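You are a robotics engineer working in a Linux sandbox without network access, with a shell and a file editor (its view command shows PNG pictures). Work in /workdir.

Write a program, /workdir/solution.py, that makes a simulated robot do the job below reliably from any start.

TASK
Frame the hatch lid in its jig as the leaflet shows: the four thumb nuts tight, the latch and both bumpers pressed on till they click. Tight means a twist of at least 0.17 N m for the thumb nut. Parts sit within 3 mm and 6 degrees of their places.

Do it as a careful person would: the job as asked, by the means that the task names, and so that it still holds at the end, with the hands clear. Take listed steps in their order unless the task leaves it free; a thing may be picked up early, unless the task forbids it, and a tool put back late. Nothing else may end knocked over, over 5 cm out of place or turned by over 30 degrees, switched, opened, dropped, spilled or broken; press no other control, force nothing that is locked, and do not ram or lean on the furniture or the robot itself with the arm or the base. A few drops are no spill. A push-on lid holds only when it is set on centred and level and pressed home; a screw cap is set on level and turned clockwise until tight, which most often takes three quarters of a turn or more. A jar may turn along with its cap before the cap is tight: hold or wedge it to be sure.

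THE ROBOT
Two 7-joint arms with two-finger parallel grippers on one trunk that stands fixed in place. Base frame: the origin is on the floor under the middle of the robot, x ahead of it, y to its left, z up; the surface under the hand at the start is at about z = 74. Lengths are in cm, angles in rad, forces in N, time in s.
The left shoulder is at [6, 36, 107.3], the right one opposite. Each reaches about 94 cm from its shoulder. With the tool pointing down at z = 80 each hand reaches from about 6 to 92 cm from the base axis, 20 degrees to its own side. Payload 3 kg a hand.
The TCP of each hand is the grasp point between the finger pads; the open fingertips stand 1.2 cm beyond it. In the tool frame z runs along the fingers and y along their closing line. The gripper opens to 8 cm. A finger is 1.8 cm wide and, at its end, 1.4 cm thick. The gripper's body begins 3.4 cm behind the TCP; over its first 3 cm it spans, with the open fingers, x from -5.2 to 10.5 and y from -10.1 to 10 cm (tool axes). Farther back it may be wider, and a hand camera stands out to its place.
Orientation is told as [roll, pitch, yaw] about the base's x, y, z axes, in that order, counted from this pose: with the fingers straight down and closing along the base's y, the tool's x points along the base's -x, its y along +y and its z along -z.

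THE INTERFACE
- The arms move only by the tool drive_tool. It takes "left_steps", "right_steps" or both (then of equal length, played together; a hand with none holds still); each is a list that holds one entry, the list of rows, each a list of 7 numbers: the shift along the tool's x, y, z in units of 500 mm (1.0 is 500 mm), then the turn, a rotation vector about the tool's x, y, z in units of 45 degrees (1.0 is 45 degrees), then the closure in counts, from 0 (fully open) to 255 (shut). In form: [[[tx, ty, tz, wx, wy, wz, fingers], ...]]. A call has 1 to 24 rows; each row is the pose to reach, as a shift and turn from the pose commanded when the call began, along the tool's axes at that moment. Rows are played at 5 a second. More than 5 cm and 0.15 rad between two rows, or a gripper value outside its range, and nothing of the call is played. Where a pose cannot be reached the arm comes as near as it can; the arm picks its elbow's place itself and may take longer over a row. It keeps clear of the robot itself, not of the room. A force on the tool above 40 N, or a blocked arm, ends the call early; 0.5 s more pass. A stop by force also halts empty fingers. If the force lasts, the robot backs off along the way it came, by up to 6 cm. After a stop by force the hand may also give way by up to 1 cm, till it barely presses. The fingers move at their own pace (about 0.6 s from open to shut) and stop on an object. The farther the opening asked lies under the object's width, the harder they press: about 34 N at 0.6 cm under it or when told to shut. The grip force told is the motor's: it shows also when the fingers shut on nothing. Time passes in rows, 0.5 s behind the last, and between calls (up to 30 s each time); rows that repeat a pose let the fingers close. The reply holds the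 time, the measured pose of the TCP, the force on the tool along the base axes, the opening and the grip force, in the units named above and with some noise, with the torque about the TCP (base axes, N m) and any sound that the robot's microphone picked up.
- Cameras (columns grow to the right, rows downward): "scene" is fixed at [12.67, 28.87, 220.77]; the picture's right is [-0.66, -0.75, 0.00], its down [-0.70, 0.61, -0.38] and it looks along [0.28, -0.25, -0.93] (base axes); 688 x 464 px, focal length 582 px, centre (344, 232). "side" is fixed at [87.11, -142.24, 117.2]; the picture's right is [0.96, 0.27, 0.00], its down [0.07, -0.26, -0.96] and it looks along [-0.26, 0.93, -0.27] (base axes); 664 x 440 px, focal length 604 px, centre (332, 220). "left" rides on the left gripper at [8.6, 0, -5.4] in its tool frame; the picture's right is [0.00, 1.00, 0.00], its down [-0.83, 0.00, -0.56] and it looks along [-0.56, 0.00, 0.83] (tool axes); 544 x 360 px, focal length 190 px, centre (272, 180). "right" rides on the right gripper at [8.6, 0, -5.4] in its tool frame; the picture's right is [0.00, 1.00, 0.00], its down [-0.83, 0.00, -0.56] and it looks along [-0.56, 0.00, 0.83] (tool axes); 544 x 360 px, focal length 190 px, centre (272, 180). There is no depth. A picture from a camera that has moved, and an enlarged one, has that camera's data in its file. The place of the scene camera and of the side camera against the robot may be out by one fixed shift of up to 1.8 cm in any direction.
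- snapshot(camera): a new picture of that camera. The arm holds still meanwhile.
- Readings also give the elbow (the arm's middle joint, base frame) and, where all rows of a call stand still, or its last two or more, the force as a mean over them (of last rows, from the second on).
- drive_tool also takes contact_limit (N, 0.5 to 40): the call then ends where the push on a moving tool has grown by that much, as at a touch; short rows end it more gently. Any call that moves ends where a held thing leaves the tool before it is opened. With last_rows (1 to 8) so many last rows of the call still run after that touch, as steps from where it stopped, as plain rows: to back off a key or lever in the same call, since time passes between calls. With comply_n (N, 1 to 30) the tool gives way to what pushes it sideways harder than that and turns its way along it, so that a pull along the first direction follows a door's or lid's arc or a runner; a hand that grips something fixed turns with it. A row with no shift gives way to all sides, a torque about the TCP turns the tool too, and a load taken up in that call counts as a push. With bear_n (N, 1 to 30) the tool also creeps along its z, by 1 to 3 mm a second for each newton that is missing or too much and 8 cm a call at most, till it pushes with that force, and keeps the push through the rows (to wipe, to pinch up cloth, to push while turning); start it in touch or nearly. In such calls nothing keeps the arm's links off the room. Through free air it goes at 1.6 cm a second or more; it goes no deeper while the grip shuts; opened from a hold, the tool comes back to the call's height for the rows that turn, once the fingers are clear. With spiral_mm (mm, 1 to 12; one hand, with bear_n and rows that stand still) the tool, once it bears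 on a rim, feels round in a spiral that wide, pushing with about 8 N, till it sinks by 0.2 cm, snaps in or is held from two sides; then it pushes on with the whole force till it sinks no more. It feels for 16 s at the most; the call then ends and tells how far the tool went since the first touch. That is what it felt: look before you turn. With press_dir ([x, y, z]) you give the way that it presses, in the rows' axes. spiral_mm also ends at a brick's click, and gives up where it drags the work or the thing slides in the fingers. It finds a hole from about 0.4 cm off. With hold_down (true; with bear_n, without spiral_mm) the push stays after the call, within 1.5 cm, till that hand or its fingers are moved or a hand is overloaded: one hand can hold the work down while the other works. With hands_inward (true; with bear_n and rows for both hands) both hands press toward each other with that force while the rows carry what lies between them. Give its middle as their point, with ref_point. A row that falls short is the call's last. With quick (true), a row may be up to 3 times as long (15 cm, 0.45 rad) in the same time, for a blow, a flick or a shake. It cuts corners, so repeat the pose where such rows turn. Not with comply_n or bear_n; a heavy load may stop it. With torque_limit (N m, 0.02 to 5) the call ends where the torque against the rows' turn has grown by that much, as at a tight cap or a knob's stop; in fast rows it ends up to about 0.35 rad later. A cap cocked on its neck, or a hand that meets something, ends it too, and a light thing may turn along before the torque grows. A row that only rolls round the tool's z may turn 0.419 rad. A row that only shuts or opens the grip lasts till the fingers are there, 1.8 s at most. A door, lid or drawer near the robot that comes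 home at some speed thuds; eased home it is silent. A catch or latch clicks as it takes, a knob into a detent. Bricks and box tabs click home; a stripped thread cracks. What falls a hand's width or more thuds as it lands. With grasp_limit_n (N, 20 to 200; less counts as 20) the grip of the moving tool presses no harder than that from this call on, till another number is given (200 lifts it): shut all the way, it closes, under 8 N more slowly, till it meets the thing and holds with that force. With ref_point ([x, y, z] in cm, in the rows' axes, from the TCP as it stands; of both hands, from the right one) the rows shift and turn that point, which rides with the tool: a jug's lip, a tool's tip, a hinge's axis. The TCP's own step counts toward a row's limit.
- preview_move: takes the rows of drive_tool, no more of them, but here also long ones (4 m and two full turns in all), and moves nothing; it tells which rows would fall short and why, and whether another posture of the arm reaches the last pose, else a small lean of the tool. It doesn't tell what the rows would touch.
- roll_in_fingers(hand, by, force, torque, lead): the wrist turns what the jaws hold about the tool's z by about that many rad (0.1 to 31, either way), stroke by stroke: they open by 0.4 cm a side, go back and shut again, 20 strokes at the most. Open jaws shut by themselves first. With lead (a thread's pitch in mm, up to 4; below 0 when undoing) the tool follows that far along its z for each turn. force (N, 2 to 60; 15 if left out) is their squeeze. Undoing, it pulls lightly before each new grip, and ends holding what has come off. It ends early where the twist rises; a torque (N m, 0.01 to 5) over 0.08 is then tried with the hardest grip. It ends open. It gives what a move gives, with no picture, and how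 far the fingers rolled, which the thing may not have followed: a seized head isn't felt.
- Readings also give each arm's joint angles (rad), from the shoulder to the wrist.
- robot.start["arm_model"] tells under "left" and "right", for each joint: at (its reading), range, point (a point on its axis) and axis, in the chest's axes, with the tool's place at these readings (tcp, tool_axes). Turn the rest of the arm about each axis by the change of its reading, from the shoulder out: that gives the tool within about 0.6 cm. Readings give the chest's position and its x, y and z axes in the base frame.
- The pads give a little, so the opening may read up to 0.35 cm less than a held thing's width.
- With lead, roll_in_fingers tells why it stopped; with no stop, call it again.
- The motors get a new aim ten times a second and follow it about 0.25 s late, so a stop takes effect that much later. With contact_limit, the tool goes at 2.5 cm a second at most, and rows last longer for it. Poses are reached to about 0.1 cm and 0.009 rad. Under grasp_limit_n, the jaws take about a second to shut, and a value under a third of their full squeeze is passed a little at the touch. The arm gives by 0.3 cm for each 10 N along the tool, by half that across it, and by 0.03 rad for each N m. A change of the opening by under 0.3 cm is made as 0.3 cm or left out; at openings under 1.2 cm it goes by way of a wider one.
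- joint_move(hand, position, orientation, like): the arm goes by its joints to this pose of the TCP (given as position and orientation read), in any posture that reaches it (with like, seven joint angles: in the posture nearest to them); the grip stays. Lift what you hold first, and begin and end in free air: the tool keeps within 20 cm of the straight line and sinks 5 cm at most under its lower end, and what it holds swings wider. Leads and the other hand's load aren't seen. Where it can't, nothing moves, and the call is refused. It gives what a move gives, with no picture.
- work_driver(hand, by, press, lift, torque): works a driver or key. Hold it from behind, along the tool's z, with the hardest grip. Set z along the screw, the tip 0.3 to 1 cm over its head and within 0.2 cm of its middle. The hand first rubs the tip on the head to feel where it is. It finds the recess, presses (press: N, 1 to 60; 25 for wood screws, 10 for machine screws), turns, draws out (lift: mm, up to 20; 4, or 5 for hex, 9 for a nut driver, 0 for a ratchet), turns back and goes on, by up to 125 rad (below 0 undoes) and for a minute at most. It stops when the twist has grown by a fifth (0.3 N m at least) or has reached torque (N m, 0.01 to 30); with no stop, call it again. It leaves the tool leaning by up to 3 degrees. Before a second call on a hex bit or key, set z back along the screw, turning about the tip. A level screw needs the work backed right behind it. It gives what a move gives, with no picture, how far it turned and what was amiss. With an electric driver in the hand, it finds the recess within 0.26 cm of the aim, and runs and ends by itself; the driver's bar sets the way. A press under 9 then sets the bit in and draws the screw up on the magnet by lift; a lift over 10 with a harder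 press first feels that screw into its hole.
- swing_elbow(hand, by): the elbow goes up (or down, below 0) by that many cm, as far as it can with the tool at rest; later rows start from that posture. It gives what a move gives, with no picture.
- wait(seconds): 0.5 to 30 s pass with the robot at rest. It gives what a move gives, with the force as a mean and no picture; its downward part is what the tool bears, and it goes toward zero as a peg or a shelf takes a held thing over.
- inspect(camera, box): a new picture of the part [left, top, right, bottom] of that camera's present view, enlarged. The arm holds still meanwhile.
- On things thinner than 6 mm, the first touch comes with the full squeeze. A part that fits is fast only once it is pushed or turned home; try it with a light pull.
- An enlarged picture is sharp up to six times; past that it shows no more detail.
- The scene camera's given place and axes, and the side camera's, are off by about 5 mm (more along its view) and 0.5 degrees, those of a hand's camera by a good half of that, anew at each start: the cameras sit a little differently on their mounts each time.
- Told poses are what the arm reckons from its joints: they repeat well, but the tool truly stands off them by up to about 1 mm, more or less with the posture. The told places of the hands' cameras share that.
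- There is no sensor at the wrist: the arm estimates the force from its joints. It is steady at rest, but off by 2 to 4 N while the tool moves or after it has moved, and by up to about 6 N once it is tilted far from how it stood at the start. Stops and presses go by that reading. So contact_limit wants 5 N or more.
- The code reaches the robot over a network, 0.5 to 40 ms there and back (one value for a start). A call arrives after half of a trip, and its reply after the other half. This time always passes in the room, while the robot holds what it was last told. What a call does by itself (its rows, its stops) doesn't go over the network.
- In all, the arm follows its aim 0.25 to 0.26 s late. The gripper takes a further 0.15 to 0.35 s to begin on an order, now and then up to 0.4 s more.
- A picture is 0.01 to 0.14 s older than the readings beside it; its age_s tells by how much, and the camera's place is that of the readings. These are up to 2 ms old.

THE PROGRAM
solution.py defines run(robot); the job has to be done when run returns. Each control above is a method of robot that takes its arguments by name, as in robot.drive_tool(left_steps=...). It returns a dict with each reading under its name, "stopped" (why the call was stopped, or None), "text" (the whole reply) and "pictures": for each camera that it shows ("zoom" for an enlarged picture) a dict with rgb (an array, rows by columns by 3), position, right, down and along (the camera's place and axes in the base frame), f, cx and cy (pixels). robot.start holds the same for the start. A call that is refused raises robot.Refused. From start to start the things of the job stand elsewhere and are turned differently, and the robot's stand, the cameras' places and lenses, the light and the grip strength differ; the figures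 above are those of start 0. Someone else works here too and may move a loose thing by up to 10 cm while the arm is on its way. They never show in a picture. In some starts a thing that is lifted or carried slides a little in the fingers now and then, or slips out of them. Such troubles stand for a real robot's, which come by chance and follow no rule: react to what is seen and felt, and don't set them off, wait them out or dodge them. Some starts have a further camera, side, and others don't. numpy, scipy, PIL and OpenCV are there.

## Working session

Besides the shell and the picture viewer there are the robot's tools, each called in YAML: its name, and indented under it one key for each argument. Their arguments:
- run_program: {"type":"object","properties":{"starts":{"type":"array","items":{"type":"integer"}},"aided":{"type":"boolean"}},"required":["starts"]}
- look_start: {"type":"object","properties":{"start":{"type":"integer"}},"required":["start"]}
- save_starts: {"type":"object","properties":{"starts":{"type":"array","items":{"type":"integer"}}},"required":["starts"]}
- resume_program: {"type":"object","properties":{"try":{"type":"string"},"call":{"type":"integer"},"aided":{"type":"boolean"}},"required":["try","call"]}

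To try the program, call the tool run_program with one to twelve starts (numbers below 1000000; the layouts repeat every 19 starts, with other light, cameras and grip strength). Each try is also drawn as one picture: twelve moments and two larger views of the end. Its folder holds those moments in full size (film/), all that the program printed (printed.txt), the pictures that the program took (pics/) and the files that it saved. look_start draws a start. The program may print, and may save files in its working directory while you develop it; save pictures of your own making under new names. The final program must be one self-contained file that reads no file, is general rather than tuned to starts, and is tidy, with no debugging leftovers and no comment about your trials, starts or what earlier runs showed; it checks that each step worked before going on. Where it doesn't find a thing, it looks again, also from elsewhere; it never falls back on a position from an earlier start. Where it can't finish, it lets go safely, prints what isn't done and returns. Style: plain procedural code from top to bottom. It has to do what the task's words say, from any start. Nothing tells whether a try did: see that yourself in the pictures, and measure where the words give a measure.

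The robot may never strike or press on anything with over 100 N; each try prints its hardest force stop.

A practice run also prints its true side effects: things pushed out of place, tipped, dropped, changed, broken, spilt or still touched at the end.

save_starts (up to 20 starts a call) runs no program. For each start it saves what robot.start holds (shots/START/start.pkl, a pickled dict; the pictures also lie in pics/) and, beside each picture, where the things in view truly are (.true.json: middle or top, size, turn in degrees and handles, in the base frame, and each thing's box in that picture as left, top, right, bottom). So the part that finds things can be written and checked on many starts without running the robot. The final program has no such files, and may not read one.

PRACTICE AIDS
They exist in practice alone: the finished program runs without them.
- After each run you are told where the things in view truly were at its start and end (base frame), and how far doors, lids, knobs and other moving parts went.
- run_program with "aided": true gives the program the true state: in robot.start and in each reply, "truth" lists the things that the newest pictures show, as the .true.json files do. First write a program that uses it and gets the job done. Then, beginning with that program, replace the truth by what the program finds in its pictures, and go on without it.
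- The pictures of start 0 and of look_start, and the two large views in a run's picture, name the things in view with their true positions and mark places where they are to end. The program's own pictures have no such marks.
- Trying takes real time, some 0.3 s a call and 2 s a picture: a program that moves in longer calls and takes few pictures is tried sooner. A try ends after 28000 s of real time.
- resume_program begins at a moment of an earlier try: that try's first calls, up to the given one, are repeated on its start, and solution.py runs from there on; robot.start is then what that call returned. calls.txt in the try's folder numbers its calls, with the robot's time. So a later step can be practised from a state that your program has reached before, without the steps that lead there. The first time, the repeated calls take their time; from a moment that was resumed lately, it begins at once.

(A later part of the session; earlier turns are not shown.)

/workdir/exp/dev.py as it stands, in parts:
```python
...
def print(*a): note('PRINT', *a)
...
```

```bash
cd /workdir && cat src/65_hunt.py src/70_plan.py
```

```text
# ------------------------------------------------------------------ finding a part that has gone astray

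RANGE = 12       # how far from its last place a part is looked for
LAYER = 0.4      # height of a layer of the room that is searched
WAYS = 8         # directions of edges that are told apart


def look_round(place):
    """Sights of a place from three sides; a sight is the views from one of them."""
    maps, choices = height_maps(), []
    for hand in HANDS:
        poses = np.array([within_reach(hand, aimed_at(hand, place, turn, pitch, 23))
                          for pitch in (0.3, 0) for turn in (0, 0.8, -0.8, 1.5, -1.5, 2.1, -2.1)])
        poses = poses[np.isfinite(effort(hand, raised(poses, -2), 8, maps))]
        choices.append((len(poses) - 0.1 * length(place - state["shoulder"][hand]), hand, poses))
    _, hand, poses = max(choices, key=lambda choice: choice[0])
    if len(poses) < 2:
        raise Trouble("no hand gets round the place")
    eyes = (poses @ state["mount"][hand])[:, :3, 3]
    spans = np.linalg.norm(eyes[:, None] - eyes, axis=2)
    first, second = np.unravel_index(spans.argmax(), spans.shape)
    sights = []
    for index in (first, np.minimum(spans[first], spans[second]).argmax(), second):
        choose_opening(hand, 8)
        travel(hand, poses[index])
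        sights.append(views_of(hand, place + grid(-15, 15, -15, 15, 0, 3), 2.2))
    return sights


def edge_room(sights, middle, half, top):
    """For each direction, layer over the table and cell round the middle: how well the sights agree on an edge there."""
    fine, plane = CELL / 3, state["table"] + 2
    ticks, room = np.arange(-half, half + 1) * CELL, 0
    heights = state["table"] + np.arange(20) * LAYER
    for views in sights:
        eye, corner = views[0]["camera"][:3, 3], middle - ticks[-1] - 3
        tone, seen = laid_flat(views, np.ravel([corner, 2 * middle - corner], "F"), plane, fine)
        along_x, along_y = np.gradient(tone[..., :3], axis=(0, 1))
        likely = []
        for turn in np.arange(WAYS) * PI / WAYS:
            c, s = np.cos(turn), np.sin(turn)
            step = np.linalg.norm(c * along_y - s * along_x, axis=2) - np.linalg.norm(c * along_x + s * along_y, axis=2)
            step = np.maximum(step, 0) ** 2
            step = np.where(ndimage.minimum_filter(seen, 5), step / (step + 0.025 ** 2), 0.2)
            likely.append(cv2.GaussianBlur(cv2.dilate(np.float32(step), np.ones((5, 5))), (0, 0), 1.5))
        spread = ((eye[2] - plane) / (eye[2] - heights))[:, None]
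        i, j = (np.rint((eye[k] + (middle[k] + ticks - eye[k]) * spread - corner[k]) / fine).astype(int).clip(0, seen.shape[k] - 1)
                for k in (0, 1))
        room = room + np.sqrt(np.array(likely))[:, i[:, :, None], j[:, None]] / len(sights)
    under = top[cells(np.dstack(np.meshgrid(middle[0] + ticks, middle[1] + ticks, indexing="ij")))]
    return np.float32(room ** 2 * (heights[:, None, None] > under + 0.1))


def attitudes(kind):
    """The tilts in which a part may have come to lie, each with the headings that tell it apart."""
    size = np.ptp(SHAPES[kind]["face"], axis=0)
    yaws = np.arange(0, 2 * PI / (SYMMETRY.get(kind) or 1), min(0.7 / size.max(), 0.25))
    pitches, rolls = (np.arange(-3, 4) * min(0.2, 1 / side) if side > 3 else [0] for side in size)
    for tipped, pitch, roll in itertools.product((0, *TIPPED.get(kind, ())), pitches, rolls):
        lying = on_ground(kind, nudge((0, 0, 0, 0, tipped + pitch, 0)) @ nudge((0, 0, 0, roll, 0, 0)))
        yield lying, yaws[:1] if kind in TIPPED and tipped in (0, PI) else yaws


def likely_poses(kind, sights, middle, top):
    """The poses round the middle at which the kind's edges, as seen from above, are found best."""
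    shape, reach, above = SHAPES[kind], int(RANGE / CELL), np.array([0, 0, 100])
    corners = np.concatenate(shape["corners"])
    margin = int(np.linalg.norm(corners, axis=1).max() / CELL) + 6
    room, guesses = edge_room(sights, middle, reach + margin, top), []
    stride = 1 if kind in TIPPED else 2
    for lying, yaws in attitudes(kind):
        points, along = outline_points(shape, apply(inverse(lying), above))
        points, along = apply(lying, points), along @ lying[:3, :3].T
        keep = np.flatnonzero(~hidden(points, above, [(shape, lying)]) & (np.abs(along[:, 2]) < 0.7))
        keep = keep[::1 + len(keep) // 60]
        layers = np.rint(points[keep, 2] / LAYER).astype(int).clip(0, 11)
        for yaw in yaws:
            ways = np.rint((np.arctan2(along[keep, 1], along[keep, 0]) + yaw) / PI * WAYS).astype(int) % WAYS
            places = np.rint(apply(frame(yaw=yaw), points[keep])[:, :2] / CELL).astype(int) + margin
            score = sum(room[way, k:k + 9, i:i + 2 * reach:stride, j:j + 2 * reach:stride]
                        for way, k, (i, j) in zip(ways, layers, places))
            k, i, j = np.unravel_index(score.argmax(), score.shape)
            pose = frame(*middle + (stride * np.array([i, j]) - reach) * CELL, state["table"] + k * LAYER, yaw) @ lying
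            guesses.append((score[k, i, j] / len(keep), pose))
    kept, (most, spacing) = [], (36, 0.5) if kind in TIPPED else (14, 1.2)
    for _, pose in sorted(guesses, key=lambda guess: -guess[0])[:300]:
        if len(kept) < most and all(np.abs(apply(pose - other, corners)).max() > spacing for other in kept):
            kept.append(pose)
    return kept


def mean_share(fits):
    """The share of edges found in several fits together."""
    return sum(share * count for _, share, count in fits) / (sum(count for _, _, count in fits) + 20)


def give_of(kind):
    """The turns about a part's three axes that move its ends by about 0.3 cm."""
    return 0.6 / np.maximum(np.ptp(SHAPES[kind]["face"], axis=0)[[1, 0, 0]], 2) * (1, 1, kind not in TIPPED)


def fit_lying(kind, pose, sights, things):
    """Fits a part near the pose, with all its freedom; gives the pose and the share of its edges that were found."""
    shape, views, turns = SHAPES[kind], sum(sights, []), give_of(kind)
    for search in ((0.35, 0.35, 0.35, 0, 0, turns[2]), (0.15, 0.15, 0.15, turns[0], turns[1], 0)):
        pose = fit(shape, pose, views, search, (1, 1, 1, *turns), things)[0]
    return pose, mean_share([fit(shape, pose, views, (0.12, 0.12, 0.12, 0, 0, 0), (0.05, 0.05, 0.05, *turns / 10), things)
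                             for views in sights])


def holes_aside(kind, pose, sights):
    """Whether a tube lies with its holes to the side, so that no spots show along its top."""
    contrasts = [0.0]
    for view, (x, _) in itertools.product(sum(sights, []), SHAPES[kind]["holes"]):
        points = apply(pose, grid(x - 0.9, x + 0.9, 0, 0, TUBE, 0.08))
        pixel = project(view, points)[0].astype(int)
        inside = (pixel >= 0).all() and (pixel < view["rgb"].shape[1::-1]).all()
        if inside and not hidden(points, view["camera"][:3, 3], view["hand"]).any():
            tone = tones(view)[pixel[:, 1], pixel[:, 0]]
            contrasts.append(np.linalg.norm(tone - np.median(tone, axis=0), axis=1).max())
    return np.mean(contrasts) < 0.4


def best_lying(part, sights):
    """The pose near the part's last one that fits the sights best, clear of all else, and the share of edges found."""
    kind, maps, fits = part["kind"], height_maps(part), []
    guesses = [part["pose"], *likely_poses(kind, sights, part["pose"][:2, 3], maps[0])]
    middle = frame(*SHAPES[kind]["points"].mean(0))
    for number in range(len(guesses) + 30):
        if number < len(guesses):
            guess = guesses[number]
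        elif 0.25 < fits[0][1] < 0.66:    # the best fits so far are shaken up, in case a better one lies near
            guess = fits[number % 3][0] @ middle @ nudge(DICE.normal(0, (0.2, 0.2, 0.2, *give_of(kind)))) @ inverse(middle)
        else:
            break
        pose, share = fit_lying(kind, guess, sights, standing(part))
        points = apply(pose, SHAPES[kind]["points"])
        clear = np.mean(points[:, 2] > maps[1][cells(points)] + 0.15) > 0.25
        fits = sorted([*fits, (pose, share * clear)], key=lambda found: -found[1])
    return fits[0]


def hunt(part):
    """Looks for a part round its last place, however it lies there; forgets it if it isn't found."""
    kind, (x, y) = part["kind"], part["pose"][:2, 3]
    sights = look_round(np.array([x, y, state["table"] + 1]))
    pose, share = best_lying(part, sights)
    state["parts"] = [other for other in state["parts"] if other is not part]
    found = share > 0.52
    if found:
        part.update(share=max(share, 0.55), aside=SYMMETRY.get(kind) == 2 and holes_aside(kind, pose, sights), pose=pose)
        part.pop("merit", None)
        for floor in (state["table"], state["lid"][2, 3]):
            if np.abs(apply(pose, holes_of(kind))[:, 2] - floor).max() < 0.35 and tilt(pose) < 0.15:
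                part["pose"] = frame(*pose[:2, 3], floor, heading(pose))
        state["parts"].append(part)
    note_parts(max(sights, key=lambda views: views[0]["camera"][2, 3]), (x - 15, x + 15, y - 15, y + 15))
    return found


def search(kind):
    """Goes over the whole table for a part that is missing, beginning where it was lost."""
    lid, known = state["lid"][:3, 3], len(loose(kind))
    first, state["lost_at"] = lid if state["lost_at"] is None else state["lost_at"], None
    places = np.r_[[first], lid + grid(-17, 17, -58, 46, 0, 18)] + DICE.uniform(-3, 3, 3) * (1, 1, 0)
    for x, y, _ in places[np.argsort(np.linalg.norm(places - first, axis=1))]:
        try:
            hunt(dict(kind=kind, pose=frame(x, y, state["table"])))
        except Trouble as trouble:
            print(trouble)
        if len(loose(kind)) > known:
            return
    raise Trouble(f"the missing {kind} was not found")


# ------------------------------------------------------------------ planning a carry

# For each kind: the thickness that is pinched, the least height of the fingertips over the part's underside,
# and the places where it may be pinched, as x, y, the way the wall runs there, and a cost.
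ROUND = [(0, 0, yaw, 0) for yaw in np.arange(8) * PI / 8]
PINCHES = {
    "bracket": (TUBE, 0.3, [(s * np.cos(yaw), s * np.sin(yaw), yaw, 0.4 * (s - 2.2))
                            for yaw in (0, PI / 2) for s in (2.2, 3.2, 4.3)]),
    "short tube": (TUBE, 0.3, [(s, 0, 0, 0.4 * abs(s)) for s in (0, -1.2, 1.2, -2.4, 2.4)]),
    "long tube": (TUBE, 0.3, [(s, 0, 0, 0.4 * abs(s)) for s in (0, -2, 2, -4, 4, -6, 6)]),
    "rib": (TUBE, 0.3, [(s, 0, 0, 0.4 * abs(s)) for s in (0, -2, 2, -4, 4, -6, 6)]),
    "hinge": (0.2, 1.0, [(1.05, s, PI / 2, 0.4 * abs(s)) for s in (0, -2, 2, -4, 4, -6, 6)]),
    "gusset": (0.2, 0.45, [((4.15 - s) / 2 ** 0.5, (4.15 + s) / 2 ** 0.5, -PI / 4, 0.6 * abs(s)) for s in (0, -1.2, 1.2)]),
    "nut": (2.48, 0.65, ROUND),
    "latch": (4.0, 1.45, [(0, 0, 0, 0)]),
    "bumper": (1.69, 0.35, ROUND)}
LEANS = (0, 0.14, -0.14, 0.28, -0.28, 0.42, -0.42, 0.55)
ROLLS = (0, 0.13, -0.13, 0.24, -0.24)
DICE = np.random.default_rng(0)    # varies the choice of grip after a setback
PICK_ROOM, DROP_ROOM = 1.0, 0.7    # how much wider than the part the fingers open, to take it and to let it go


def opening_for(kind, room):
    return max(PINCHES[kind][0] + room, 1.4)


def grips_of(kind):
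    """The ways to grip a kind: tool poses in the part's frame as it is taken and as it is held, and their costs.

    The tool may lean along the pinched wall. It may also roll across it; the wall then squares up in the fingers.
    """
    _, low, places = PINCHES[kind]
    rolls = ROLLS if SYMMETRY.get(kind, 1) else (0,)
    taken, held, costs = [], [], []
    for (x, y, yaw, cost), flip, lean, roll in itertools.product(places, (0, PI), LEANS, rolls):
        dip = 0.85 * abs(np.sin(lean)) + max((opening_for(kind, PICK_ROOM) / 2 + 1.4) * abs(np.sin(roll)) - 0.17, 0)
        tips, leaning = frame(x, y, low + dip + 0.3, yaw + flip), tool_at(0, 0, 0, pitch=lean) @ frame(z=0.3 - TIP)
        taken.append(tips @ nudge((0, 0, 0, roll, 0, 0)) @ leaning)
        held.append(tips @ leaning)
        costs.append(cost + 5 * abs(lean) + 14 * abs(roll))
    return np.array(taken), np.array(held), costs + min(state["setbacks"], 2) * DICE.random(len(costs))


def alike(kind, pose):
    """The poses that look the same as this one."""
    turns = SYMMETRY.get(kind, 1) or 16
    return [pose @ frame(yaw=2 * PI * turn / turns) for turn in range(turns)]


def fitting_effort(hand, kind, poses, maps):
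    """The effort of tool poses that fit a part, best with the camera facing the lid's middle."""
    inward = state["lid"][:2, 3] - poses[..., :2, 3]
    cost = effort(hand, poses, opening_for(kind, DROP_ROOM), maps) + 0.04 * (inward * poses[..., :2, 0]).sum(-1)
    return np.where(poses[..., 2, 2] > -0.999, np.inf, cost) if kind == "nut" else cost


def resting_places(kind, maps, near):
    """Poses at which a part can lie free on the table or on the sheet, the nearest first."""
    lid, outline = state["lid"], np.c_[footprint(kind, np.eye(4)), np.zeros(len(footprint(kind, np.eye(4))))]
    outline = outline[::1 + len(outline) // 40]
    bare = cv2.erode(np.uint8(state["bare"]), disc(2.0)) > 0
    centres = apply(lid, grid(-24, 18, -45, 45, 0, 3))
    for x, y, _ in centres[np.argsort(np.linalg.norm(centres[:, :2] - near, axis=1))]:
        on_sheet = (np.abs(apply(inverse(lid), (x, y, 0))[:2]) < (7, 11)).all()
        z = lid[2, 3] if on_sheet else state["table"]
        for yaw in np.arange(8 // (SYMMETRY.get(kind, 1) or 8)) * PI / 4:
            pose = frame(x, y, z, yaw) @ frame(*-outline.mean(0))
            under = cells(apply(pose, outline))
            if maps[2][under].max() < z + 0.03 and (maps[0][under].min() > z - 0.03 if on_sheet else bare[under].all()):
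                yield pose


def doubt(part):
    return 25 * max(0.55 - part["share"], 0)


def cheapest(choices):
    """Of choices that begin with their cost, the rest of the cheapest; None if all costs are endless."""
    best = min(choices, key=lambda choice: choice[0], default=(np.inf,))
    return best[1:] if np.isfinite(best[0]) else None


def plan_carry(parts, slots):
    """The best carry that brings one of the parts into a slot, or to a place from where it gets there better.

    Gives the part, the hand, the grip as taken and as held, the goal, and the slot or None; None if there is no way.
    """
    kind, lid = parts[0]["kind"], state["lid"]
    taken, held, costs = grips_of(kind)
    opening, carries, known = opening_for(kind, PICK_ROOM), [], []
    goals = [(slot, lid @ pose) for slot in slots for pose in alike(kind, slot)]
    for part in parts:
        maps = height_maps(part)
        taking = np.array([effort(hand, part["pose"] @ taken, opening, maps) for hand in HANDS]) + doubt(part)
        fitting = np.array([[fitting_effort(hand, kind, goal @ held, maps) for hand in HANDS] for _, goal in goals])
        total = taking + fitting + 1.5 * costs
        goal, hand, grip = np.unravel_index(total.argmin(), total.shape)
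        carries.append((total.min(), part, HANDS[hand], taken[grip], held[grip], *goals[goal][::-1]))
        known.append((part, maps, taking + costs, fitting.min(0) + 1.5 * costs))
    for part, maps, taking, fitting in known:
        if min(carry[0] for carry in carries) < 4 or np.isinf(taking.min()):
            continue
        firsts, seconds = np.argsort(taking.min(0))[:24], np.argsort(fitting.min(0))[:48]
        for rest in itertools.islice(resting_places(kind, maps, lid[:2, 3] - (6, 0)), 120):
            turned = np.array(alike(kind, rest))
            first = taking[:, firsts] + np.stack([effort(hand, turned[:, None] @ held[firsts], opening, maps) for hand in HANDS], 1)
            second = fitting[:, seconds] + [effort(hand, rest @ taken[seconds], opening, maps) for hand in HANDS]
            turn, hand, grip = np.unravel_index(first.argmin(), first.shape)
            cost = 3.5 + 0.6 * first.min() + second.min() + 0.4 * doubt(part) + 0.03 * length(rest[:2, 3] - lid[:2, 3])
            carries.append((cost, part, HANDS[hand], taken[firsts[grip]], held[firsts[grip]], turned[turn], None))
    return cheapest(carries)


def plan_righting(part):
    """A grip across a tipped nut or bumper that leans toward its top: the hand, the part's pose and the grip, or None."""
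    kind, maps, tipped = part["kind"], height_maps(part), tilt(part["pose"])
    opening, waist = opening_for(kind, PICK_ROOM), {"nut": 1.38, "bumper": 0.8}[kind]
    pinch, grips = apply(part["pose"], (0, 0, waist)), []
    yaws = [np.arctan2(part["pose"][1, 2], part["pose"][0, 2])] if tipped < 2.8 else np.arange(16) * PI / 8
    for hand, yaw, lean, flip in itertools.product(HANDS, yaws, (0, 0.2, 0.35, 0.5, 0.65), (0, PI)):
        lying = frame(*pinch, yaw) @ nudge((0, 0, 0, 0, tipped, 0)) @ frame(z=-waist)
        pose = tool_at(*pinch, yaw, lean) @ frame(z=0.4 - TIP, yaw=flip)
        pose = raised(pose, np.clip(0.12 - clearance(maps[0], pose, finger_points(opening)), 0, 0.65))
        cost = effort(hand, pose[None], opening, maps)[0] + 4 * abs(tipped / 2 - lean)
        grips.append((cost, hand, lying, inverse(lying) @ pose))
    return cheapest(grips)


def plan_roll(part):
    """A stroke over a tube's top edge that rolls it on to its next face: the hand and the tool's poses, or None."""
    without, strokes = height_maps(part), []
    swing = np.array([frame(*apply(nudge((0, 0, -0.15, 0, turn, 0)), (-0.3, 0, TUBE))) for turn in np.linspace(0, 1.1, 7)])
    for side, hand, lean, flip in itertools.product((-PI / 2, PI / 2), HANDS, (0, 0.15), (0, PI)):
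        pivot = part["pose"] @ frame(yaw=side) @ frame(TUBE / 2)
        stroke = pivot @ swing @ tool_at(0, 0, 0, 0, lean) @ frame(-0.9, 0, -TIP, flip)
        room = without[1][cells(footprint(part["kind"], frame(*1.5 * pivot[:2, 0]) @ part["pose"]))].max()
        cost = effort(hand, stroke, 0, without).max() + 3 * lean + DICE.random()
        strokes.append((cost if room < part["pose"][2, 3] + 0.05 else np.inf, hand, stroke))
    return cheapest(strokes)


def pushed(kind, contact, way, far):
    """How a part slides and turns, cm by cm and in its own frame, when a point of its outline is pushed straight on."""
    points = footprint(kind, np.eye(4))
    middle, spread, poses = points.mean(0), points.var(0).sum(), [np.eye(4)]
    arm = np.array([middle[1] - contact[1], contact[0] - middle[0]])
    while len(poses) <= far and abs(heading(poses[-1])) < 0.6:
        slid = np.linalg.solve(np.eye(2) + np.outer(arm, arm) / spread, way @ poses[-1][:2, :2])
        poses.append(poses[-1] @ frame(*middle + slid, 0, arm @ slid / spread) @ frame(*-middle))
    return poses


def pushers(height):
    """Tool poses whose closed fingertips stand on z = 0, just short of a wall of that height at x = 0."""
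    poses = []
    for toward, lean, turn in itertools.product(np.arange(4) * PI / 2, (0, 0.2, 0.45, 0.7), np.arange(8) * PI / 4):
        pose = tool_at(0, 0, 0, toward, lean) @ frame(yaw=turn)
        tips = apply(pose, finger_points(0))
        low = tips[tips[:, 2] < tips[:, 2].min() + height + 0.3]
        poses.append(frame(-low[:, 0].max() - 0.7, -low[:, 1].mean(), 0.15 - low[:, 2].min()) @ pose)
    return np.array(poses)


def plan_rake(part):
    """A stroke that pushes a part from where it can't be gripped: the hand and the tool's poses, or None."""
    kind, maps, without = part["kind"], height_maps(), height_maps(part)
    corners, face = apply(part["pose"], np.concatenate(SHAPES[kind]["corners"])), np.array(SHAPES[kind]["face"])
    x, y = corners.mean(0)[:2] if is_tipped(part) else part["pose"][:2, 3]
    pose = frame(x, y, max(corners[:, 2].min(), state["table"]), heading(part["pose"]))
    ground = max(pose[2, 3], without[0][cells(footprint(kind, pose))].max())
    (taken, _, costs), tools, strokes = grips_of(kind), pushers(np.ptp(corners[:, 2])), []
    contacts = [frame(*corner + share * edge, 0, np.arctan2(edge[0], -edge[1]))
                for corner, edge in zip(face, np.roll(face, -1, 0) - face)
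                for share in ((0.08, 0.3, 0.5, 0.7, 0.92) if length(edge) > 4 else (0.5,))]
    for contact, slant in itertools.product(contacts, (0, -0.4, 0.4)):
        way, starts = (contact @ frame(yaw=slant))[:2, 0], pose @ contact @ tools
        ways = np.array([frame(*(step + 0.8 * (step > 0)) * pose[:2, :2] @ way) @ starts for step in range(9)])
        tiring = np.array([effort(hand, starts, 0, maps) + np.maximum.accumulate(effort(hand, ways, 0, without))
                           for hand in HANDS]) + 2 * (1 + starts[:, 2, 2]) + abs(slant)
        for far, moved in list(enumerate(pushed(kind, contact[:2, 3], way, 8)))[1:]:
            under = footprint(kind, pose @ moved)
            rubbing = np.mean(without[0][cells(under)] > ground + 0.05)
            if rubbing > 0.05 or np.isinf(tiring[:, far].min()):
                break
            gripping = min((effort(hand, pose @ moved @ taken, opening_for(kind, PICK_ROOM), without) + costs).min() for hand in HANDS)
            cost = min(gripping, 20) + 0.2 * length(under.mean(0) - state["lid"][:2, 3]) + 60 * rubbing + 3 / far
            hand, best = np.unravel_index(tiring[:, far].argmin(), tiring[:, far].shape)
            cost += tiring[hand, far, best] + min(state["setbacks"], 3) * DICE.random()
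            strokes.append((cost, HANDS[hand], ways[:far + 1, best]))
    return cheapest(strokes)
```

```bash
cd /workdir && cat src/80_handle.py src/90_job.py
```

```text
# ------------------------------------------------------------------ close looks

def box_round(shape, pose, margin):
    """Points all over the top and the bottom of a box round the shape."""
    corners = np.concatenate(shape["corners"])
    (x0, y0, z0), (x1, y1, z1) = corners.min(0) - margin, corners.max(0) + margin
    return apply(pose, np.r_[grid(x0, x1, y0, y1, z0, 1), grid(x0, x1, y0, y1, z1, 1)])


def see_loose(hand, part):
    """Takes a close look at a part that lies free; gives how far it is from where it was thought to be."""
    kind = part["kind"]
    views = views_of(hand, box_round(SHAPES[kind], part["pose"], 1.0), 2.0)
    pose, share, count = fit_flat(kind, part["pose"], views)
    if share < 0.55 or count < 30:
        raise Trouble(f"the {kind} is not where it was")
    moved = length(between(part["pose"], pose) * (1, 1, 0, 0, 0, 5))
    part.update(pose=pose, share=share)
    return moved


def see_held(hand):
    """Finds how the part sits in the fingers; tells whether it was made out."""
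    part = state["held"][hand]
    kind, pivot = part["kind"], level(part["grip"] @ DOWN)
    shape, pose = add_shape(new_shape(), SHAPES[kind], inverse(pivot)), tool(hand) @ part["in_hand"] @ pivot
    views = views_of(hand, box_round(shape, pose, 0.6), 2.5)
    if kind in TIPPED:
        best = fit(shape, pose, views, (0.25, 0, 0, 0, 0, 0), (0.3, 0.05, 0.02, 0.005, 0.005, 0))
    else:
        best = fit(shape, pose, views, (0.25, 0, 0.25, 0, 0.05, 0), (0.3, 0.05, 0.1, 0.01, 0.03, 0.01))
    for search in ((1.0, 0, 1.0, 0, 0.2, 0), (0.3, 0, 0.3, 0.25, 0.06, 0), (0.25, 0.15, 0.25, 0, 0.05, 0.02)):
        if best[1] < 0.78:
            slid = fit(shape, pose, views, search, (0.3, 0.05, 0.2, 0.01 + search[3] / 4, 0.05, 0.01))
            slid = fit(shape, slid[0], views, (0.25, 0, 0.25, 0, 0.05, 0), (0.3, 0.05, 0.1, 0.01 + search[3] / 8, 0.03, 0.01))
            best = slid if slid[1] > best[1] + 0.08 else best
    if best[1] > 0.5:
        part["in_hand"] = inverse(tool(hand)) @ best[0] @ inverse(pivot)
    return best[1] > 0.5


def see_lid(hand):
    """Finds the lid anew from where the hand is, with the parts that are on it; gives its pose and the views."""
    lid, shape = state["lid"], add_shape(new_shape(), LID, np.eye(4))
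    for part in state["parts"]:
        if "slot" in part:
            add_shape(shape, SHAPES[part["kind"]], part["slot"])
    held = [(SHAPES[part["kind"]], tool(hand) @ part["in_hand"]) for part in state["held"].values()]
    views = views_of(hand, apply(lid, LID["points"]), 2.0)
    seen, share, count = fit(shape, lid, views, (0.3, 0.3, 0.2, 0, 0, 0), (0.2, 0.2, 0.1, 0.004, 0.004, 0.01), held)
    if share < 0.35:
        raise Trouble("the lid was not made out")
    return seen, views


def lies_at(kind, pose, seat, high=0.3):
    """Whether the part's holes are round the pins of the seat, at most so high over it."""
    off = apply(inverse(seat) @ pose, holes_of(kind)) - holes_of(kind)
    return (np.abs(off) < (0.35, 0.35, high)).all() and tilt(pose) < 0.1 + 0.1 * (kind in TIPPED)


def see_seated(hand, part, seat):
    """Tells whether the part lies in its seat, a pose in the lid's frame."""
    kind = part["kind"]
    lid, views = see_lid(hand)
    views += views_of(hand, box_round(SHAPES[kind], lid @ seat, 0.5), 1.0)
    slack = 0 if kind in TIPPED else 0.15
    part["pose"], share, _ = fit(SHAPES[kind], lid @ seat, views, (slack, slack, 0.3, 0, 0, 0),
                                 (0.06, 0.06, 0.3, 0.03, 0.03, 0.01), standing(part))
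    return share > 0.5 and lies_at(kind, part["pose"], lid @ seat, 0.35 if kind == "latch" else 0.25)


# ------------------------------------------------------------------ taking and laying down

def is_tipped(part):
    return part["kind"] in TIPPED and tilt(part["pose"]) > 0.15


def pick_up(hand, part, grip, held_grip):
    """Takes the part, unless a close look calls for a new plan; tells whether it did."""
    kind, upright = part["kind"], not is_tipped(part)
    choose_opening(hand, opening_for(kind, PICK_ROOM))
    travel(hand, raised(part["pose"] @ grip, 4.5))
    if upright and see_loose(hand, part) > 0.7:
        return False
    goal = part["pose"] @ grip
    move(hand, raised(goal, 2.6), pace=2.0)
    settle(hand, raised(goal, 2.6), np.zeros((1, 3)), 0.1)
    if move(hand, goal, pace=0.4, contact_limit=8)["stopped"] and tool(hand)[2, 3] > goal[2, 3] + 0.3:
        raise Trouble(f"the fingers met something at the {kind}")
    set_fingers(hand, 0)
    if not holds(hand, kind) or width(hand) > PINCHES[kind][0] + 0.35:
        raise Trouble(f"the fingers did not close on the {kind}")
    part.update(grip=held_grip, in_hand=nudge(between(tool(hand), goal) * (1, 0, 1, 0, 1, 0)) @ inverse(held_grip))
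    part.pop("merit", None)
    state["held"][hand] = part
    move(hand, raised(goal, 0.8), pace=0.5)
    if upright and not see_held(hand):
        raise Trouble(f"the {kind} was not made out in the fingers")
    return True


def let_go(hand, room):
    """Opens the fingers a little, and draws them up."""
    part = state["held"].pop(hand)
    part["pose"] = tool(hand) @ part["in_hand"]
    set_fingers(hand, opening_for(part["kind"], room))
    move(hand, raised(state["aim"][hand], 4.5), pace=1.5)


def set_down(hand, goal):
    part = state["held"][hand]
    travel(hand, raised(goal @ inverse(part["in_hand"]), 3.2))
    move(hand, raised(goal @ inverse(part["in_hand"]), 0.03), pace=0.35, contact_limit=7)
    let_go(hand, PICK_ROOM)
    part["pose"] = frame(*part["pose"][:2, 3], goal[2, 3], heading(part["pose"]))


def put_aside(hand):
    """Lays the held part on the nearest free place that the hand gets to, as upright as it can."""
    part, maps = state["held"][hand], height_maps()
    kind, now, choices = part["kind"], tool(hand), []
    move(hand, raised(now, 1.5), pace=1.0)
    rests = [pose for rest in itertools.islice(resting_places(kind, maps, now[:2, 3]), 60) for pose in alike(kind, rest)]
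    for tipped in np.arange(0, PI if kind in TIPPED else 0.1, 0.15) if rests else ():
        goals = np.array(rests) @ on_ground(kind, nudge((0, 0, 0, 0, tipped, 0)))
        costs = effort(hand, goals @ inverse(part["in_hand"]), opening_for(kind, PICK_ROOM), maps)
        costs += 10 * tipped + 0.1 * np.linalg.norm(goals[:, :2, 3] - now[:2, 3], axis=1)
        choices.append((costs.min(), goals[costs.argmin()]))
    if cheapest(choices):
        set_down(hand, *cheapest(choices))
    else:
        move(hand, raised(now, state["table"] + TIP - now[2, 3]), pace=0.4, contact_limit=7)
        let_go(hand, PICK_ROOM)


def push(hand, part, stroke):
    """Moves a part with the closed fingertips, which go through the poses of the stroke."""
    stroke = inverse(part["pose"]) @ stroke
    choose_opening(hand, 0)
    travel(hand, raised(part["pose"] @ stroke[0], 4))
    if not is_tipped(part) and see_loose(hand, part) > 0.7:
        return
    first, *rest = part["pose"] @ stroke
    move(hand, raised(first, 2), pace=1.0)
    settle(hand, raised(first, 2), np.zeros((1, 3)), 0.07)
    if move(hand, first, pace=0.3, contact_limit=9)["stopped"] and tool(hand)[2, 3] > first[2, 3] + 0.35:
        raise Trouble(f"the fingers met something at the {part['kind']}")
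    move(hand, *rest, pace=0.3, contact_limit=12)
    part["pose"] = frame(*(tool(hand) - first)[:2, 3]) @ part["pose"]
    move(hand, state["aim"][hand] @ frame(z=-4.5), pace=1.5)


# ------------------------------------------------------------------ fitting and fastening

# How far over its seat a part comes to rest on its pins before it is screwed or pressed home.
FIRST_REST = {"nut": 0.57, "latch": 0.25, "bumper": 0.2}
PITCH = 0.1     # of the studs' thread
TWIST = 0.25    # N m to which a nut is drawn up


def thread_on(hand, seat):
    """Lines the held part up over its pins and lowers it on to them; gives the tool's pose with the part home."""
    part = state["held"][hand]
    kind, holes, rest = part["kind"], holes_of(part["kind"]), FIRST_REST.get(part["kind"], 0)
    tips = [LID["pins"][np.linalg.norm(LID["pins"][:, :2] - at[:2], axis=1).argmin(), 2] for at in apply(seat, holes)]
    over = max(*tips, TUBE) - seat[2, 3]
    for attempt in range(3):
        hover = raised(state["lid"] @ seat @ inverse(part["in_hand"]), over + 0.7)
        if attempt:
            move(hand, raised(tool(hand), hover[2, 3] - tool(hand)[2, 3]), hover, pace=1.0)
        else:
            travel(hand, hover)
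        if not see_held(hand):
            raise Trouble(f"the {kind} was not made out in the fingers")
        goal = level(see_lid(hand)[0] @ seat)
        home = goal @ inverse(part["in_hand"])
        if length(between(hover, home)[3:]) > 0.05:
            move(hand, raised(home, over + 0.7), pace=1.0, contact_limit=10)
        settle(hand, raised(home, over + 0.22), apply(part["in_hand"], holes), 0.04)
        move(hand, raised(home, max(rest - 0.15, 0)), pace=0.2, contact_limit=9)
        if tool(hand)[2, 3] > home[2, 3] + rest + 0.25:
            play(hand, [state["aim"][hand]] * 3, bear_n=10, spiral_mm=2)
        if tool(hand)[2, 3] < home[2, 3] + rest + 0.25:
            if kind in TIPPED or see_held(hand) and lies_at(kind, tool(hand) @ part["in_hand"], goal, rest + 0.35):
                return home
    raise Trouble(f"the {kind} did not go on its pins")


def spin(hand, angle, **options):
    """Turns the tool about its own axis, clockwise from above."""
    turns = np.linspace(0, angle / 2, int(abs(angle) / 0.8) + 2)[1:]
    for _ in range(2):
        if play(hand, [state["aim"][hand] @ frame(yaw=turn) for turn in turns], **options)["stopped"]:
            return


def wind(hand, home, height):
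    """Turns the wrist back with open fingers, and then turns the nut by a long stroke; gives its angle."""
    radius, azimuth = to_polar(hand, home)[:2]
    if hand in state["held"]:
        part = state["held"].pop(hand)
        part["pose"] = tool(hand) @ part["in_hand"]
    else:
        set_fingers(hand, opening_for("nut", PICK_ROOM))
        spin(hand, to_polar(hand, tool(hand))[3] - 2.4)
    turn = to_polar(hand, tool(hand))[3]
    move(hand, from_polar(hand, (radius, azimuth, home[2, 3] + height - 0.12, turn, 0, 0)), pace=1.0)
    set_fingers(hand, 0)
    if not holds(hand, "nut"):
        raise Trouble("the nut has come off its stud")
    spin(hand, turn + 2.4, torque_limit=0.6)
    return turn - to_polar(hand, tool(hand))[3]


def tighten(hand, home):
    """Runs the nut down its stud and draws it up; tells whether the twist was felt."""
    run, tight = 0.0, False
    for _ in range(14):
        run += wind(hand, home, max(FIRST_REST["nut"] - PITCH * run / (2 * PI), 0))
        if run > 38:
            reply = call("roll_in_fingers", hand=hand, by=3.0, lead=10 * PITCH, force=30, torque=TWIST)
            state["aim"][hand], tight = tool(hand), "twist" in str(reply["stopped"])
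            if tight:
                break
    set_fingers(hand, opening_for("nut", PICK_ROOM))
    move(hand, raised(state["aim"][hand], 4.5), pace=1.5)
    return tight


def press(hand):
    """Presses straight down, and eases off again; tells whether the part has clicked."""
    down = [float(share) for share in -tool(hand)[2, :3]]
    for force in (14, 27, 30):
        play(hand, [state["aim"][hand]] * 5, bear_n=force, press_dir=down)
        if force > 20 and "snap" in state["heard"]:
            break
    else:
        move(hand, raised(tool(hand), -0.15), pace=0.1)
    play(hand, [state["aim"][hand]] * 5, bear_n=3, press_dir=down)
    return "snap" in state["heard"]


def set_in(hand, seat):
    """Fits the held part into its seat, makes it fast, and lets go."""
    part = state["held"][hand]
    kind, part["fast"], state["heard"] = part["kind"], False, ""
    home = thread_on(hand, seat)
    if kind == "nut":
        part["fast"] = tighten(hand, home)
        return
    if kind in FIRST_REST and not press(hand):
        raise Trouble(f"the {kind} did not click")
    part["fast"] = True
    let_go(hand, DROP_ROOM)


def retighten(part, seat):
    """Draws up a nut that was left on its stud; gives the hand that did it."""
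    held, maps = grips_of("nut")[1], height_maps(part)
    costs = np.array([fitting_effort(hand, "nut", state["lid"] @ seat @ held, maps) for hand in HANDS])
    hand, grip = np.unravel_index(costs.argmin(), costs.shape)
    hand = state["working"] = HANDS[hand]
    choose_opening(hand, opening_for("nut", PICK_ROOM))
    travel(hand, raised(state["lid"] @ seat @ held[grip], 3))
    part["fast"] = tighten(hand, level(see_lid(hand)[0] @ seat) @ held[grip])
    return hand


# ------------------------------------------------------------------ the job

# The leaflet's steps: a kind and its slots, as poses in the lid's frame.
CORNERS = [(-8.9, -12.9, 0), (8.9, -12.9, PI / 2), (8.9, 12.9, PI), (-8.9, 12.9, -PI / 2)]
STEPS = [("bracket", [frame(x, y, 0, yaw) for x, y, yaw in CORNERS]),
         ("short tube", [frame(0, y) for y in (-12.9, 12.9)]),
         ("long tube", [frame(x, 0, 0, PI / 2) for x in (-8.9, 8.9)]),
         ("rib", [frame(0, y) for y in (-4.5, 4.5)]),
         ("hinge", [frame(8.9, 0, TUBE)]),
         ("gusset", [frame(x, y, TUBE, yaw) for x, y, yaw in CORNERS if x < 0]),
         ("nut", [frame(x, y, TUBE + PLATE) for x, y, _ in CORNERS]),
         ("latch", [frame(-5.8, 0)]),
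         ("bumper", [frame(-8.9, y, TUBE) for y in (-5, 5)])]


def open_slots(slots):
    return [slot for slot in slots if not any(part.get("slot") is slot for part in state["parts"])]


def slot_under(part, slots, high):
    """The slot on whose pins the part sits, at most so high over its seat; None if there is none."""
    for slot in slots:
        if any(lies_at(part["kind"], part["pose"], state["lid"] @ seat, high) for seat in alike(part["kind"], slot)):
            return slot
    return None


def tick_off(part, slot):
    part.update(pose=state["lid"] @ slot, slot=slot)
    state["setbacks"] = 0
    print(f"fitted: {part['kind']}")


def check_fitted(hand, part, seat, slot):
    if not see_seated(hand, part, seat):
        raise Trouble(f"the {part['kind']} was not seen in its seat")
    if not part["fast"]:
        raise Trouble(f"the {part['kind']} is not tight")
    tick_off(part, slot)


def find_again(part, slots):
    """Looks for a part whose place is in doubt; it may turn out to be fitted."""
    if hunt(part):
        part["astray"], slot = False, slot_under(part, slots, 0.3)
        if slot is not None and part.get("fast", False) | (part["kind"] not in FIRST_REST):
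            tick_off(part, slot)
    elif len(loose(part["kind"])) < len(slots):
        state["lost_at"] = part["pose"][:3, 3]


def begin_on(hand, part):
    """From here on the part's place is in doubt, until the work on it has gone well."""
    state["working"], part["astray"] = hand, True
    state["setbacks"] += 0.3


def advance(kind, slots):
    """Does the next thing that brings a part of the kind toward one of the slots."""
    if not loose(kind) or state["lost_at"] is not None:
        state["setbacks"] += 2
        return search(kind)
    unsettled = [part for part in loose(kind) if part.get("astray") or part.get("aside")
                 or tilt(part["pose"]) > 0.05 or part["pose"][2, 3] > state["table"] + 0.3]
    parts = unsettled[:1] or loose(kind)
    part = max(parts, key=lambda part: part["share"])
    if part.get("astray"):
        return find_again(part, slots)
    if kind == "nut" and (slot := slot_under(part, slots, 0.9)) is not None:
        begin_on(None, part)
        return check_fitted(retighten(part, slot), part, slot, slot)
    if is_tipped(part):
        if plan := plan_righting(part):
            hand, part["pose"], grip = plan
            begin_on(hand, part)
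            pick_up(hand, part, grip, grip)
            return put_aside(hand)
    elif part.get("aside") and tilt(part["pose"]) < 0.05 and (plan := plan_roll(part)):
        begin_on(plan[0], part)
        return push(plan[0], part, plan[1])
    elif plan := plan_carry(parts, slots):
        part, hand, grip, held_grip, goal, slot = plan
        begin_on(hand, part)
        if not pick_up(hand, part, grip, held_grip):
            part["astray"] = False
        elif part.get("aside"):
            put_aside(hand)
        elif slot is None:
            set_down(hand, goal)
            part["astray"] = False
        else:
            set_in(hand, inverse(state["lid"]) @ goal)
            check_fitted(hand, part, inverse(state["lid"]) @ goal, slot)
        return
    plan = plan_rake(part)
    begin_on(plan and plan[0], part)
    if not plan:
        raise Trouble(f"no way was found to get at the {kind}")
    push(plan[0], part, plan[1])


def free_hand():
    """After trouble: the working hand lays down what it holds, opens a little and rises."""
    hand = state["working"]
    if hand in state["held"]:
        put_aside(hand)
    elif hand:
        set_fingers(hand, width(hand) + 0.8)
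        move(hand, raised(state["aim"][hand], 4), pace=1.5)
    state["working"] = None


def do_step(kind, slots):
    """Fills the slots with parts of the kind, and tries again after trouble."""
    while open_slots(slots):
        if state["setbacks"] > 9:
            raise Trouble(f"the {kind} took too many tries")
        try:
            free_hand()
            advance(kind, open_slots(slots))
            state["working"] = None
        except (Trouble, state["robot"].Refused) as trouble:
            print(trouble)
            state["setbacks"] += 0.2 if isinstance(trouble, Slip) else 1


def finish():
    """Lets go, takes the hands clear, and tells what isn't done."""
    for _ in range(3):
        try:
            free_hand()
            for hand in HANDS:
                travel(hand, parking(hand))
            break
        except (Trouble, state["robot"].Refused) as trouble:
            print(trouble)
    left = [f"{len(open_slots(slots))} x {kind}" for kind, slots in STEPS if open_slots(slots)]
    print("not fitted: " + ", ".join(left) if left else "the lid is framed")


def run(robot):
    begin(robot)
    try:
        locate_lid()
        for hand in HANDS:
            calibrate(hand)
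            survey(hand)
        for kind, slots in STEPS:
            do_step(kind, slots)
    except (Trouble, robot.Refused) as trouble:
        print(f"stopped: {trouble}")
    finish()
```

View /workdir/runs/023_start86/film.png

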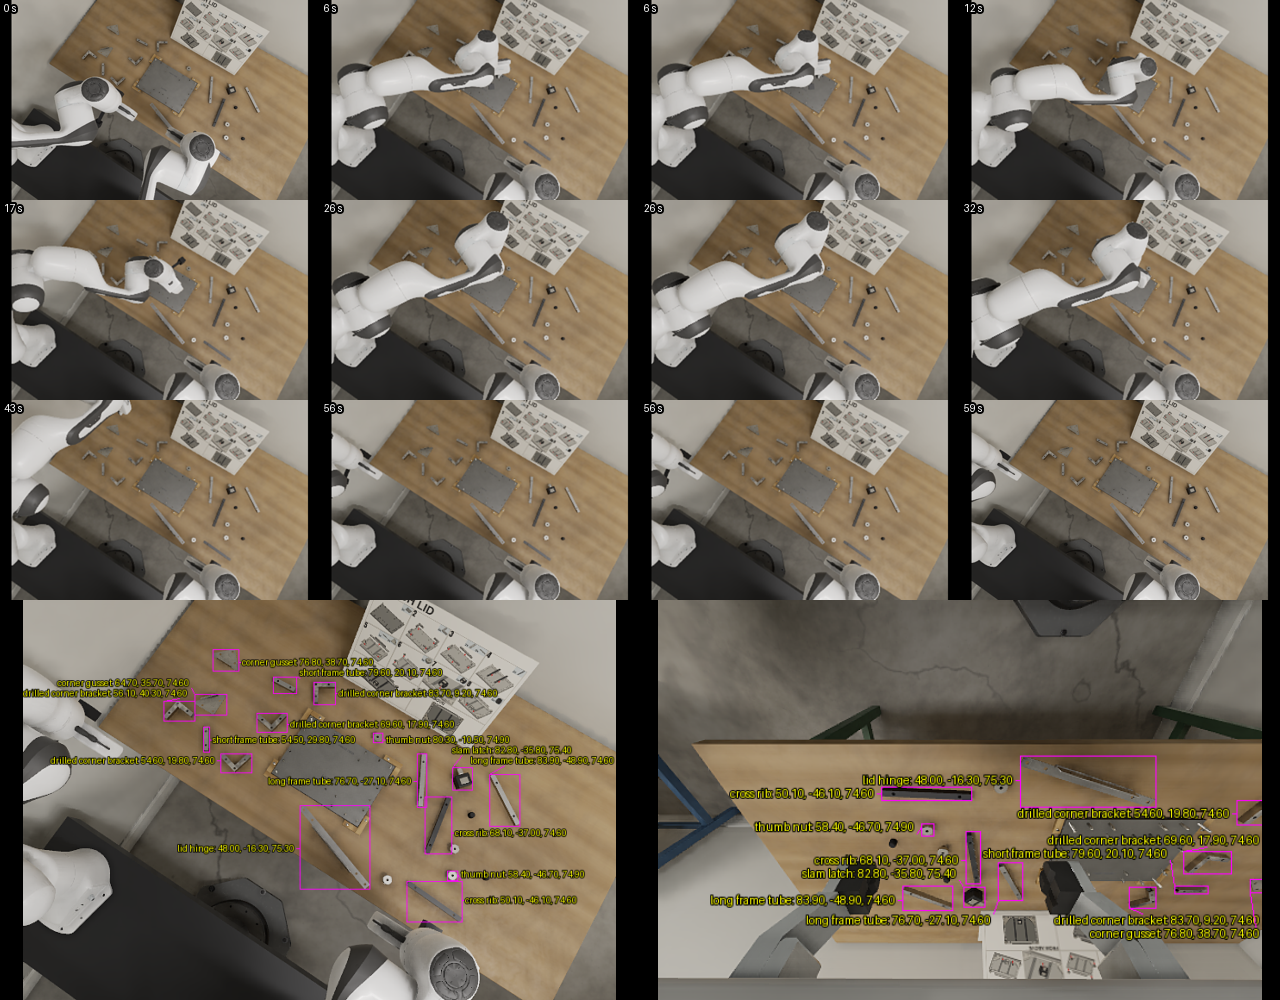

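```bash
cd /workdir && python3 -c "
import pickle,numpy as np
s=pickle.load(open('runs/023_start86/state0052.pkl','rb'))
print(s['wall'], s['lid'][:3,3], s['shoulder'])
for k,v in s['readings'].items():
    if k.startswith('left'): print(k,v)
print(s['readings']['text'][:900])
"; cat t_elb.py; cat show.py; grep -n 'left' runs/023_start86/printed.txt | head
```

```text
57.75 [65.9453662  -5.08543487 74.92228988] {'left': array([  5.97,  35.99, 107.29]), 'right': array([  5.97, -36.01, 107.29])}
left_position [38.58, 39.94, 102.01]
left_orientation [0.004, -0.009, -0.004]
left_wrist_force [1.1, 0.2, 2.9]
left_ft_torque [0.16, 0.02, 0.23]
left_gripper_width 8.0
left_finger_force 0.0
left_joint angles [0.48, -0.77, -0.604, 2.796, -0.475, 1.059, 0.258]
left_elbow [-6.98, 48.0, 134.71]
left joints allow a turn about the tool's z of [4.363, -3.142]
left hand out of reach, approached as far as the arm can row 1
t: 56.0
left_position: [38.58, 39.94, 102.01]
left_orientation: [0.004, -0.009, -0.004]
left_wrist_force: [1.1, 0.2, 2.9]
left_ft_torque: [0.16, 0.02, 0.23]
left_gripper_width: 8.0
left_finger_force: 0.0
left_joint angles: [0.48, -0.77, -0.604, 2.796, -0.475, 1.059, 0.258]
left_elbow: [-6.98, 48.0, 134.71]
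right_position: [38.0, -39.99, 102.01]
right_orientation: [0.0, 0.0, 0.0]
right_wrist_force: [0.5, -2.0, -0.4]
right_ft_torque: [0.28, 0.15, -0.02]
right_gripper_width: 8.0
right_finger_force: 0.1
right_joint angles: [-0.023, -0.67, -0.105, 2.827, -0.079, 0.983, -0.061]
right_elbow: [-7.18, -36.6, 137.2]
left joints allow a turn about the tool's z of: [4.363, -3.142]
the left forearm leant on something, up to 12 N
chest position: [-0.02, -0.02, 107.29]
chest axes: [[1.0, 0.0001, -0.0001], [-0.0001, 1.0, 0.0001], [0.0001, -0.0001, 1.0]]
stops so far: 1
stopped in row 11 (left hand): the
from off import *
for run in sys.argv[1:]:
    print(run)
    for f in sorted(glob.glob(f'runs/{run}/state*.pkl')):
        s=pickle.load(open(f,'rb')); r=s['readings']; out=f[-8:-4]
        for h in HANDS:
            j=np.array(r[h+'_joint angles']); sh=s['shoulder'][h]; p=np.array(r[h+'_position'])-sh; e=np.array(r[h+'_elbow'])-sh
            lat=(p[0]*e[1]-p[1]*e[0])/np.hypot(*p[:2])
            out+=f' | {h[0]} r{np.hypot(*p[:2]):3.0f} az{np.arctan2(p[1],p[0]):5.1f} lat{lat:4.0f} j '+' '.join(f'{x:4.1f}' for x in j[:5])
        print(out)
import sys,glob
from PIL import Image, ImageDraw
# usage: show.py run cols pattern...  (tiles of 544x360 picked with pattern:index)
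run,cols=sys.argv[1],int(sys.argv[2]); ims=[]
for p in sys.argv[3:]:
    p,_,k=p.partition(':')
    for f in sorted(glob.glob(f'/workdir/runs/{run}/{p}')):
        im=Image.open(f).convert('RGB')
        if k:
            c=max(im.width//544,1); k=int(k); im=im.crop(((k%c)*544,(k//c)*360,(k%c)*544+544,(k//c)*360+360))
        im.thumbnail((544,360) if cols>1 else (1088,720)); ImageDraw.Draw(im).text((3,3),f.split('/')[-1],fill=(255,255,0)); ims.append(im)
w,h=max(i.width for i in ims),max(i.height for i in ims)
W=Image.new('RGB',(w*cols,h*((len(ims)+cols-1)//cols)))
for j,im in enumerate(ims): W.paste(im,((j%cols)*w,(j//cols)*h))
W.thumbnail((1300,1000)); W.save('/tmp/m.png')
1:20 left
```

```bash
cd /workdir && python3 show.py 023_start86 3 'film/08*' 'film/09*' 'film/11*' 2>&1 | tail -3; ls runs/023_start86/pics | tail; cat runs/023_start86/calls.txt | grep -v inspect
```

```text
051_zoom.json
051_zoom.png
054_zoom.json
054_zoom.png
055_zoom.json
055_zoom.png
056_zoom.json
056_zoom.png
057_zoom.json
057_zoom.png
1 1.6 s drive_tool
2 3.6 s drive_tool
7 6.1 s drive_tool
12 9.3 s drive_tool
17 12.4 s drive_tool
20 14.9 s drive_tool
25 17.4 s drive_tool
26 18.8 s swing_elbow
31 25.6 s drive_tool
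32 27.2 s drive_tool
37 32.3 s drive_tool
42 36.9 s drive_tool
47 42.8 s drive_tool
52 56.0 s drive_tool
53 57.4 s swing_elbow
54 58.1 s drive_tool
55 58.9 s drive_tool
```

```bash
cd /workdir && python3 show.py 023_start86 2 'film/07*' 'film/08*' 'film/09*' 'film/11*' 2>&1 | tail -3; for i in 046 047 050 051 054 055; do python3 -c "
import json,sys,glob
for f in glob.glob('runs/023_start86/pics/${i}_*.json'):
    j=json.load(open(f)); print(f[-13:], {k:j[k] for k in j if k in('position','along','right')})
"; done; python3 t_elb.py 022_start67 | head -8 | cut -c1-150
```

```text
046_zoom.json {'position': [53.97, -5.09, 113.01], 'right': [0.0008, 1.0, 0.0012], 'along': [0.2962, 0.0009, -0.9552]}
050_zoom.json {'position': [53.91, 29.93, 113.01], 'right': [0.0, 1.0, 0.0], 'along': [0.2965, 0.0, -0.9551]}
051_zoom.json {'position': [53.91, 29.93, 113.0], 'right': [0.0, 1.0, 0.0002], 'along': [0.2964, 0.0001, -0.9551]}
054_zoom.json {'position': [67.05, 29.91, 113.07], 'right': [0.0018, 1.0, 0.0008], 'along': [0.513, -0.0002, -0.8585]}
055_zoom.json {'position': [67.08, 29.91, 113.08], 'right': [0.0017, 1.0, 0.0007], 'along': [0.5134, -0.0003, -0.8582]}
022_start67
0088 | l r 32 az  0.1 lat   4 j  0.1 -0.7 -0.2  2.8 -0.1 | r r 55 az -0.1 lat   2 j  0.3  0.2 -0.4  1.8  0.1
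0107 | l r 59 az -0.5 lat   5 j  0.2  0.6  0.3  2.0 -0.3 | r r 32 az -0.1 lat  -5 j  0.1 -0.7 -0.2  2.8 -0.2
0132 | l r 68 az -0.3 lat   6 j -0.1  0.7  0.4  1.7 -0.3 | r r 32 az -0.1 lat  -5 j  0.1 -0.7 -0.2  2.8 -0.2
0150 | l r 75 az -0.4 lat   2 j  0.3  1.0  0.2  1.2 -0.2 | r r 32 az -0.1 lat  -5 j  0.1 -0.7 -0.2  2.8 -0.2
0168 | l r 76 az -0.8 lat  -1 j  0.8  1.0 -0.1  1.2  0.1 | r r 32 az -0.1 lat  -5 j  0.1 -0.7 -0.2  2.8 -0.2
0179 | l r 71 az -0.5 lat   5 j  0.3  0.8  0.3  1.6 -0.1 | r r 32 az -0.1 lat  -5 j  0.1 -0.7 -0.2  2.8 -0.2
0198 | l r 32 az  0.1 lat  -1 j -0.2 -0.7  0.0  2.8  0.0 | r r 72 az  0.3 lat  -0 j  0.3  0.9  0.0  1.5 -0.0
```

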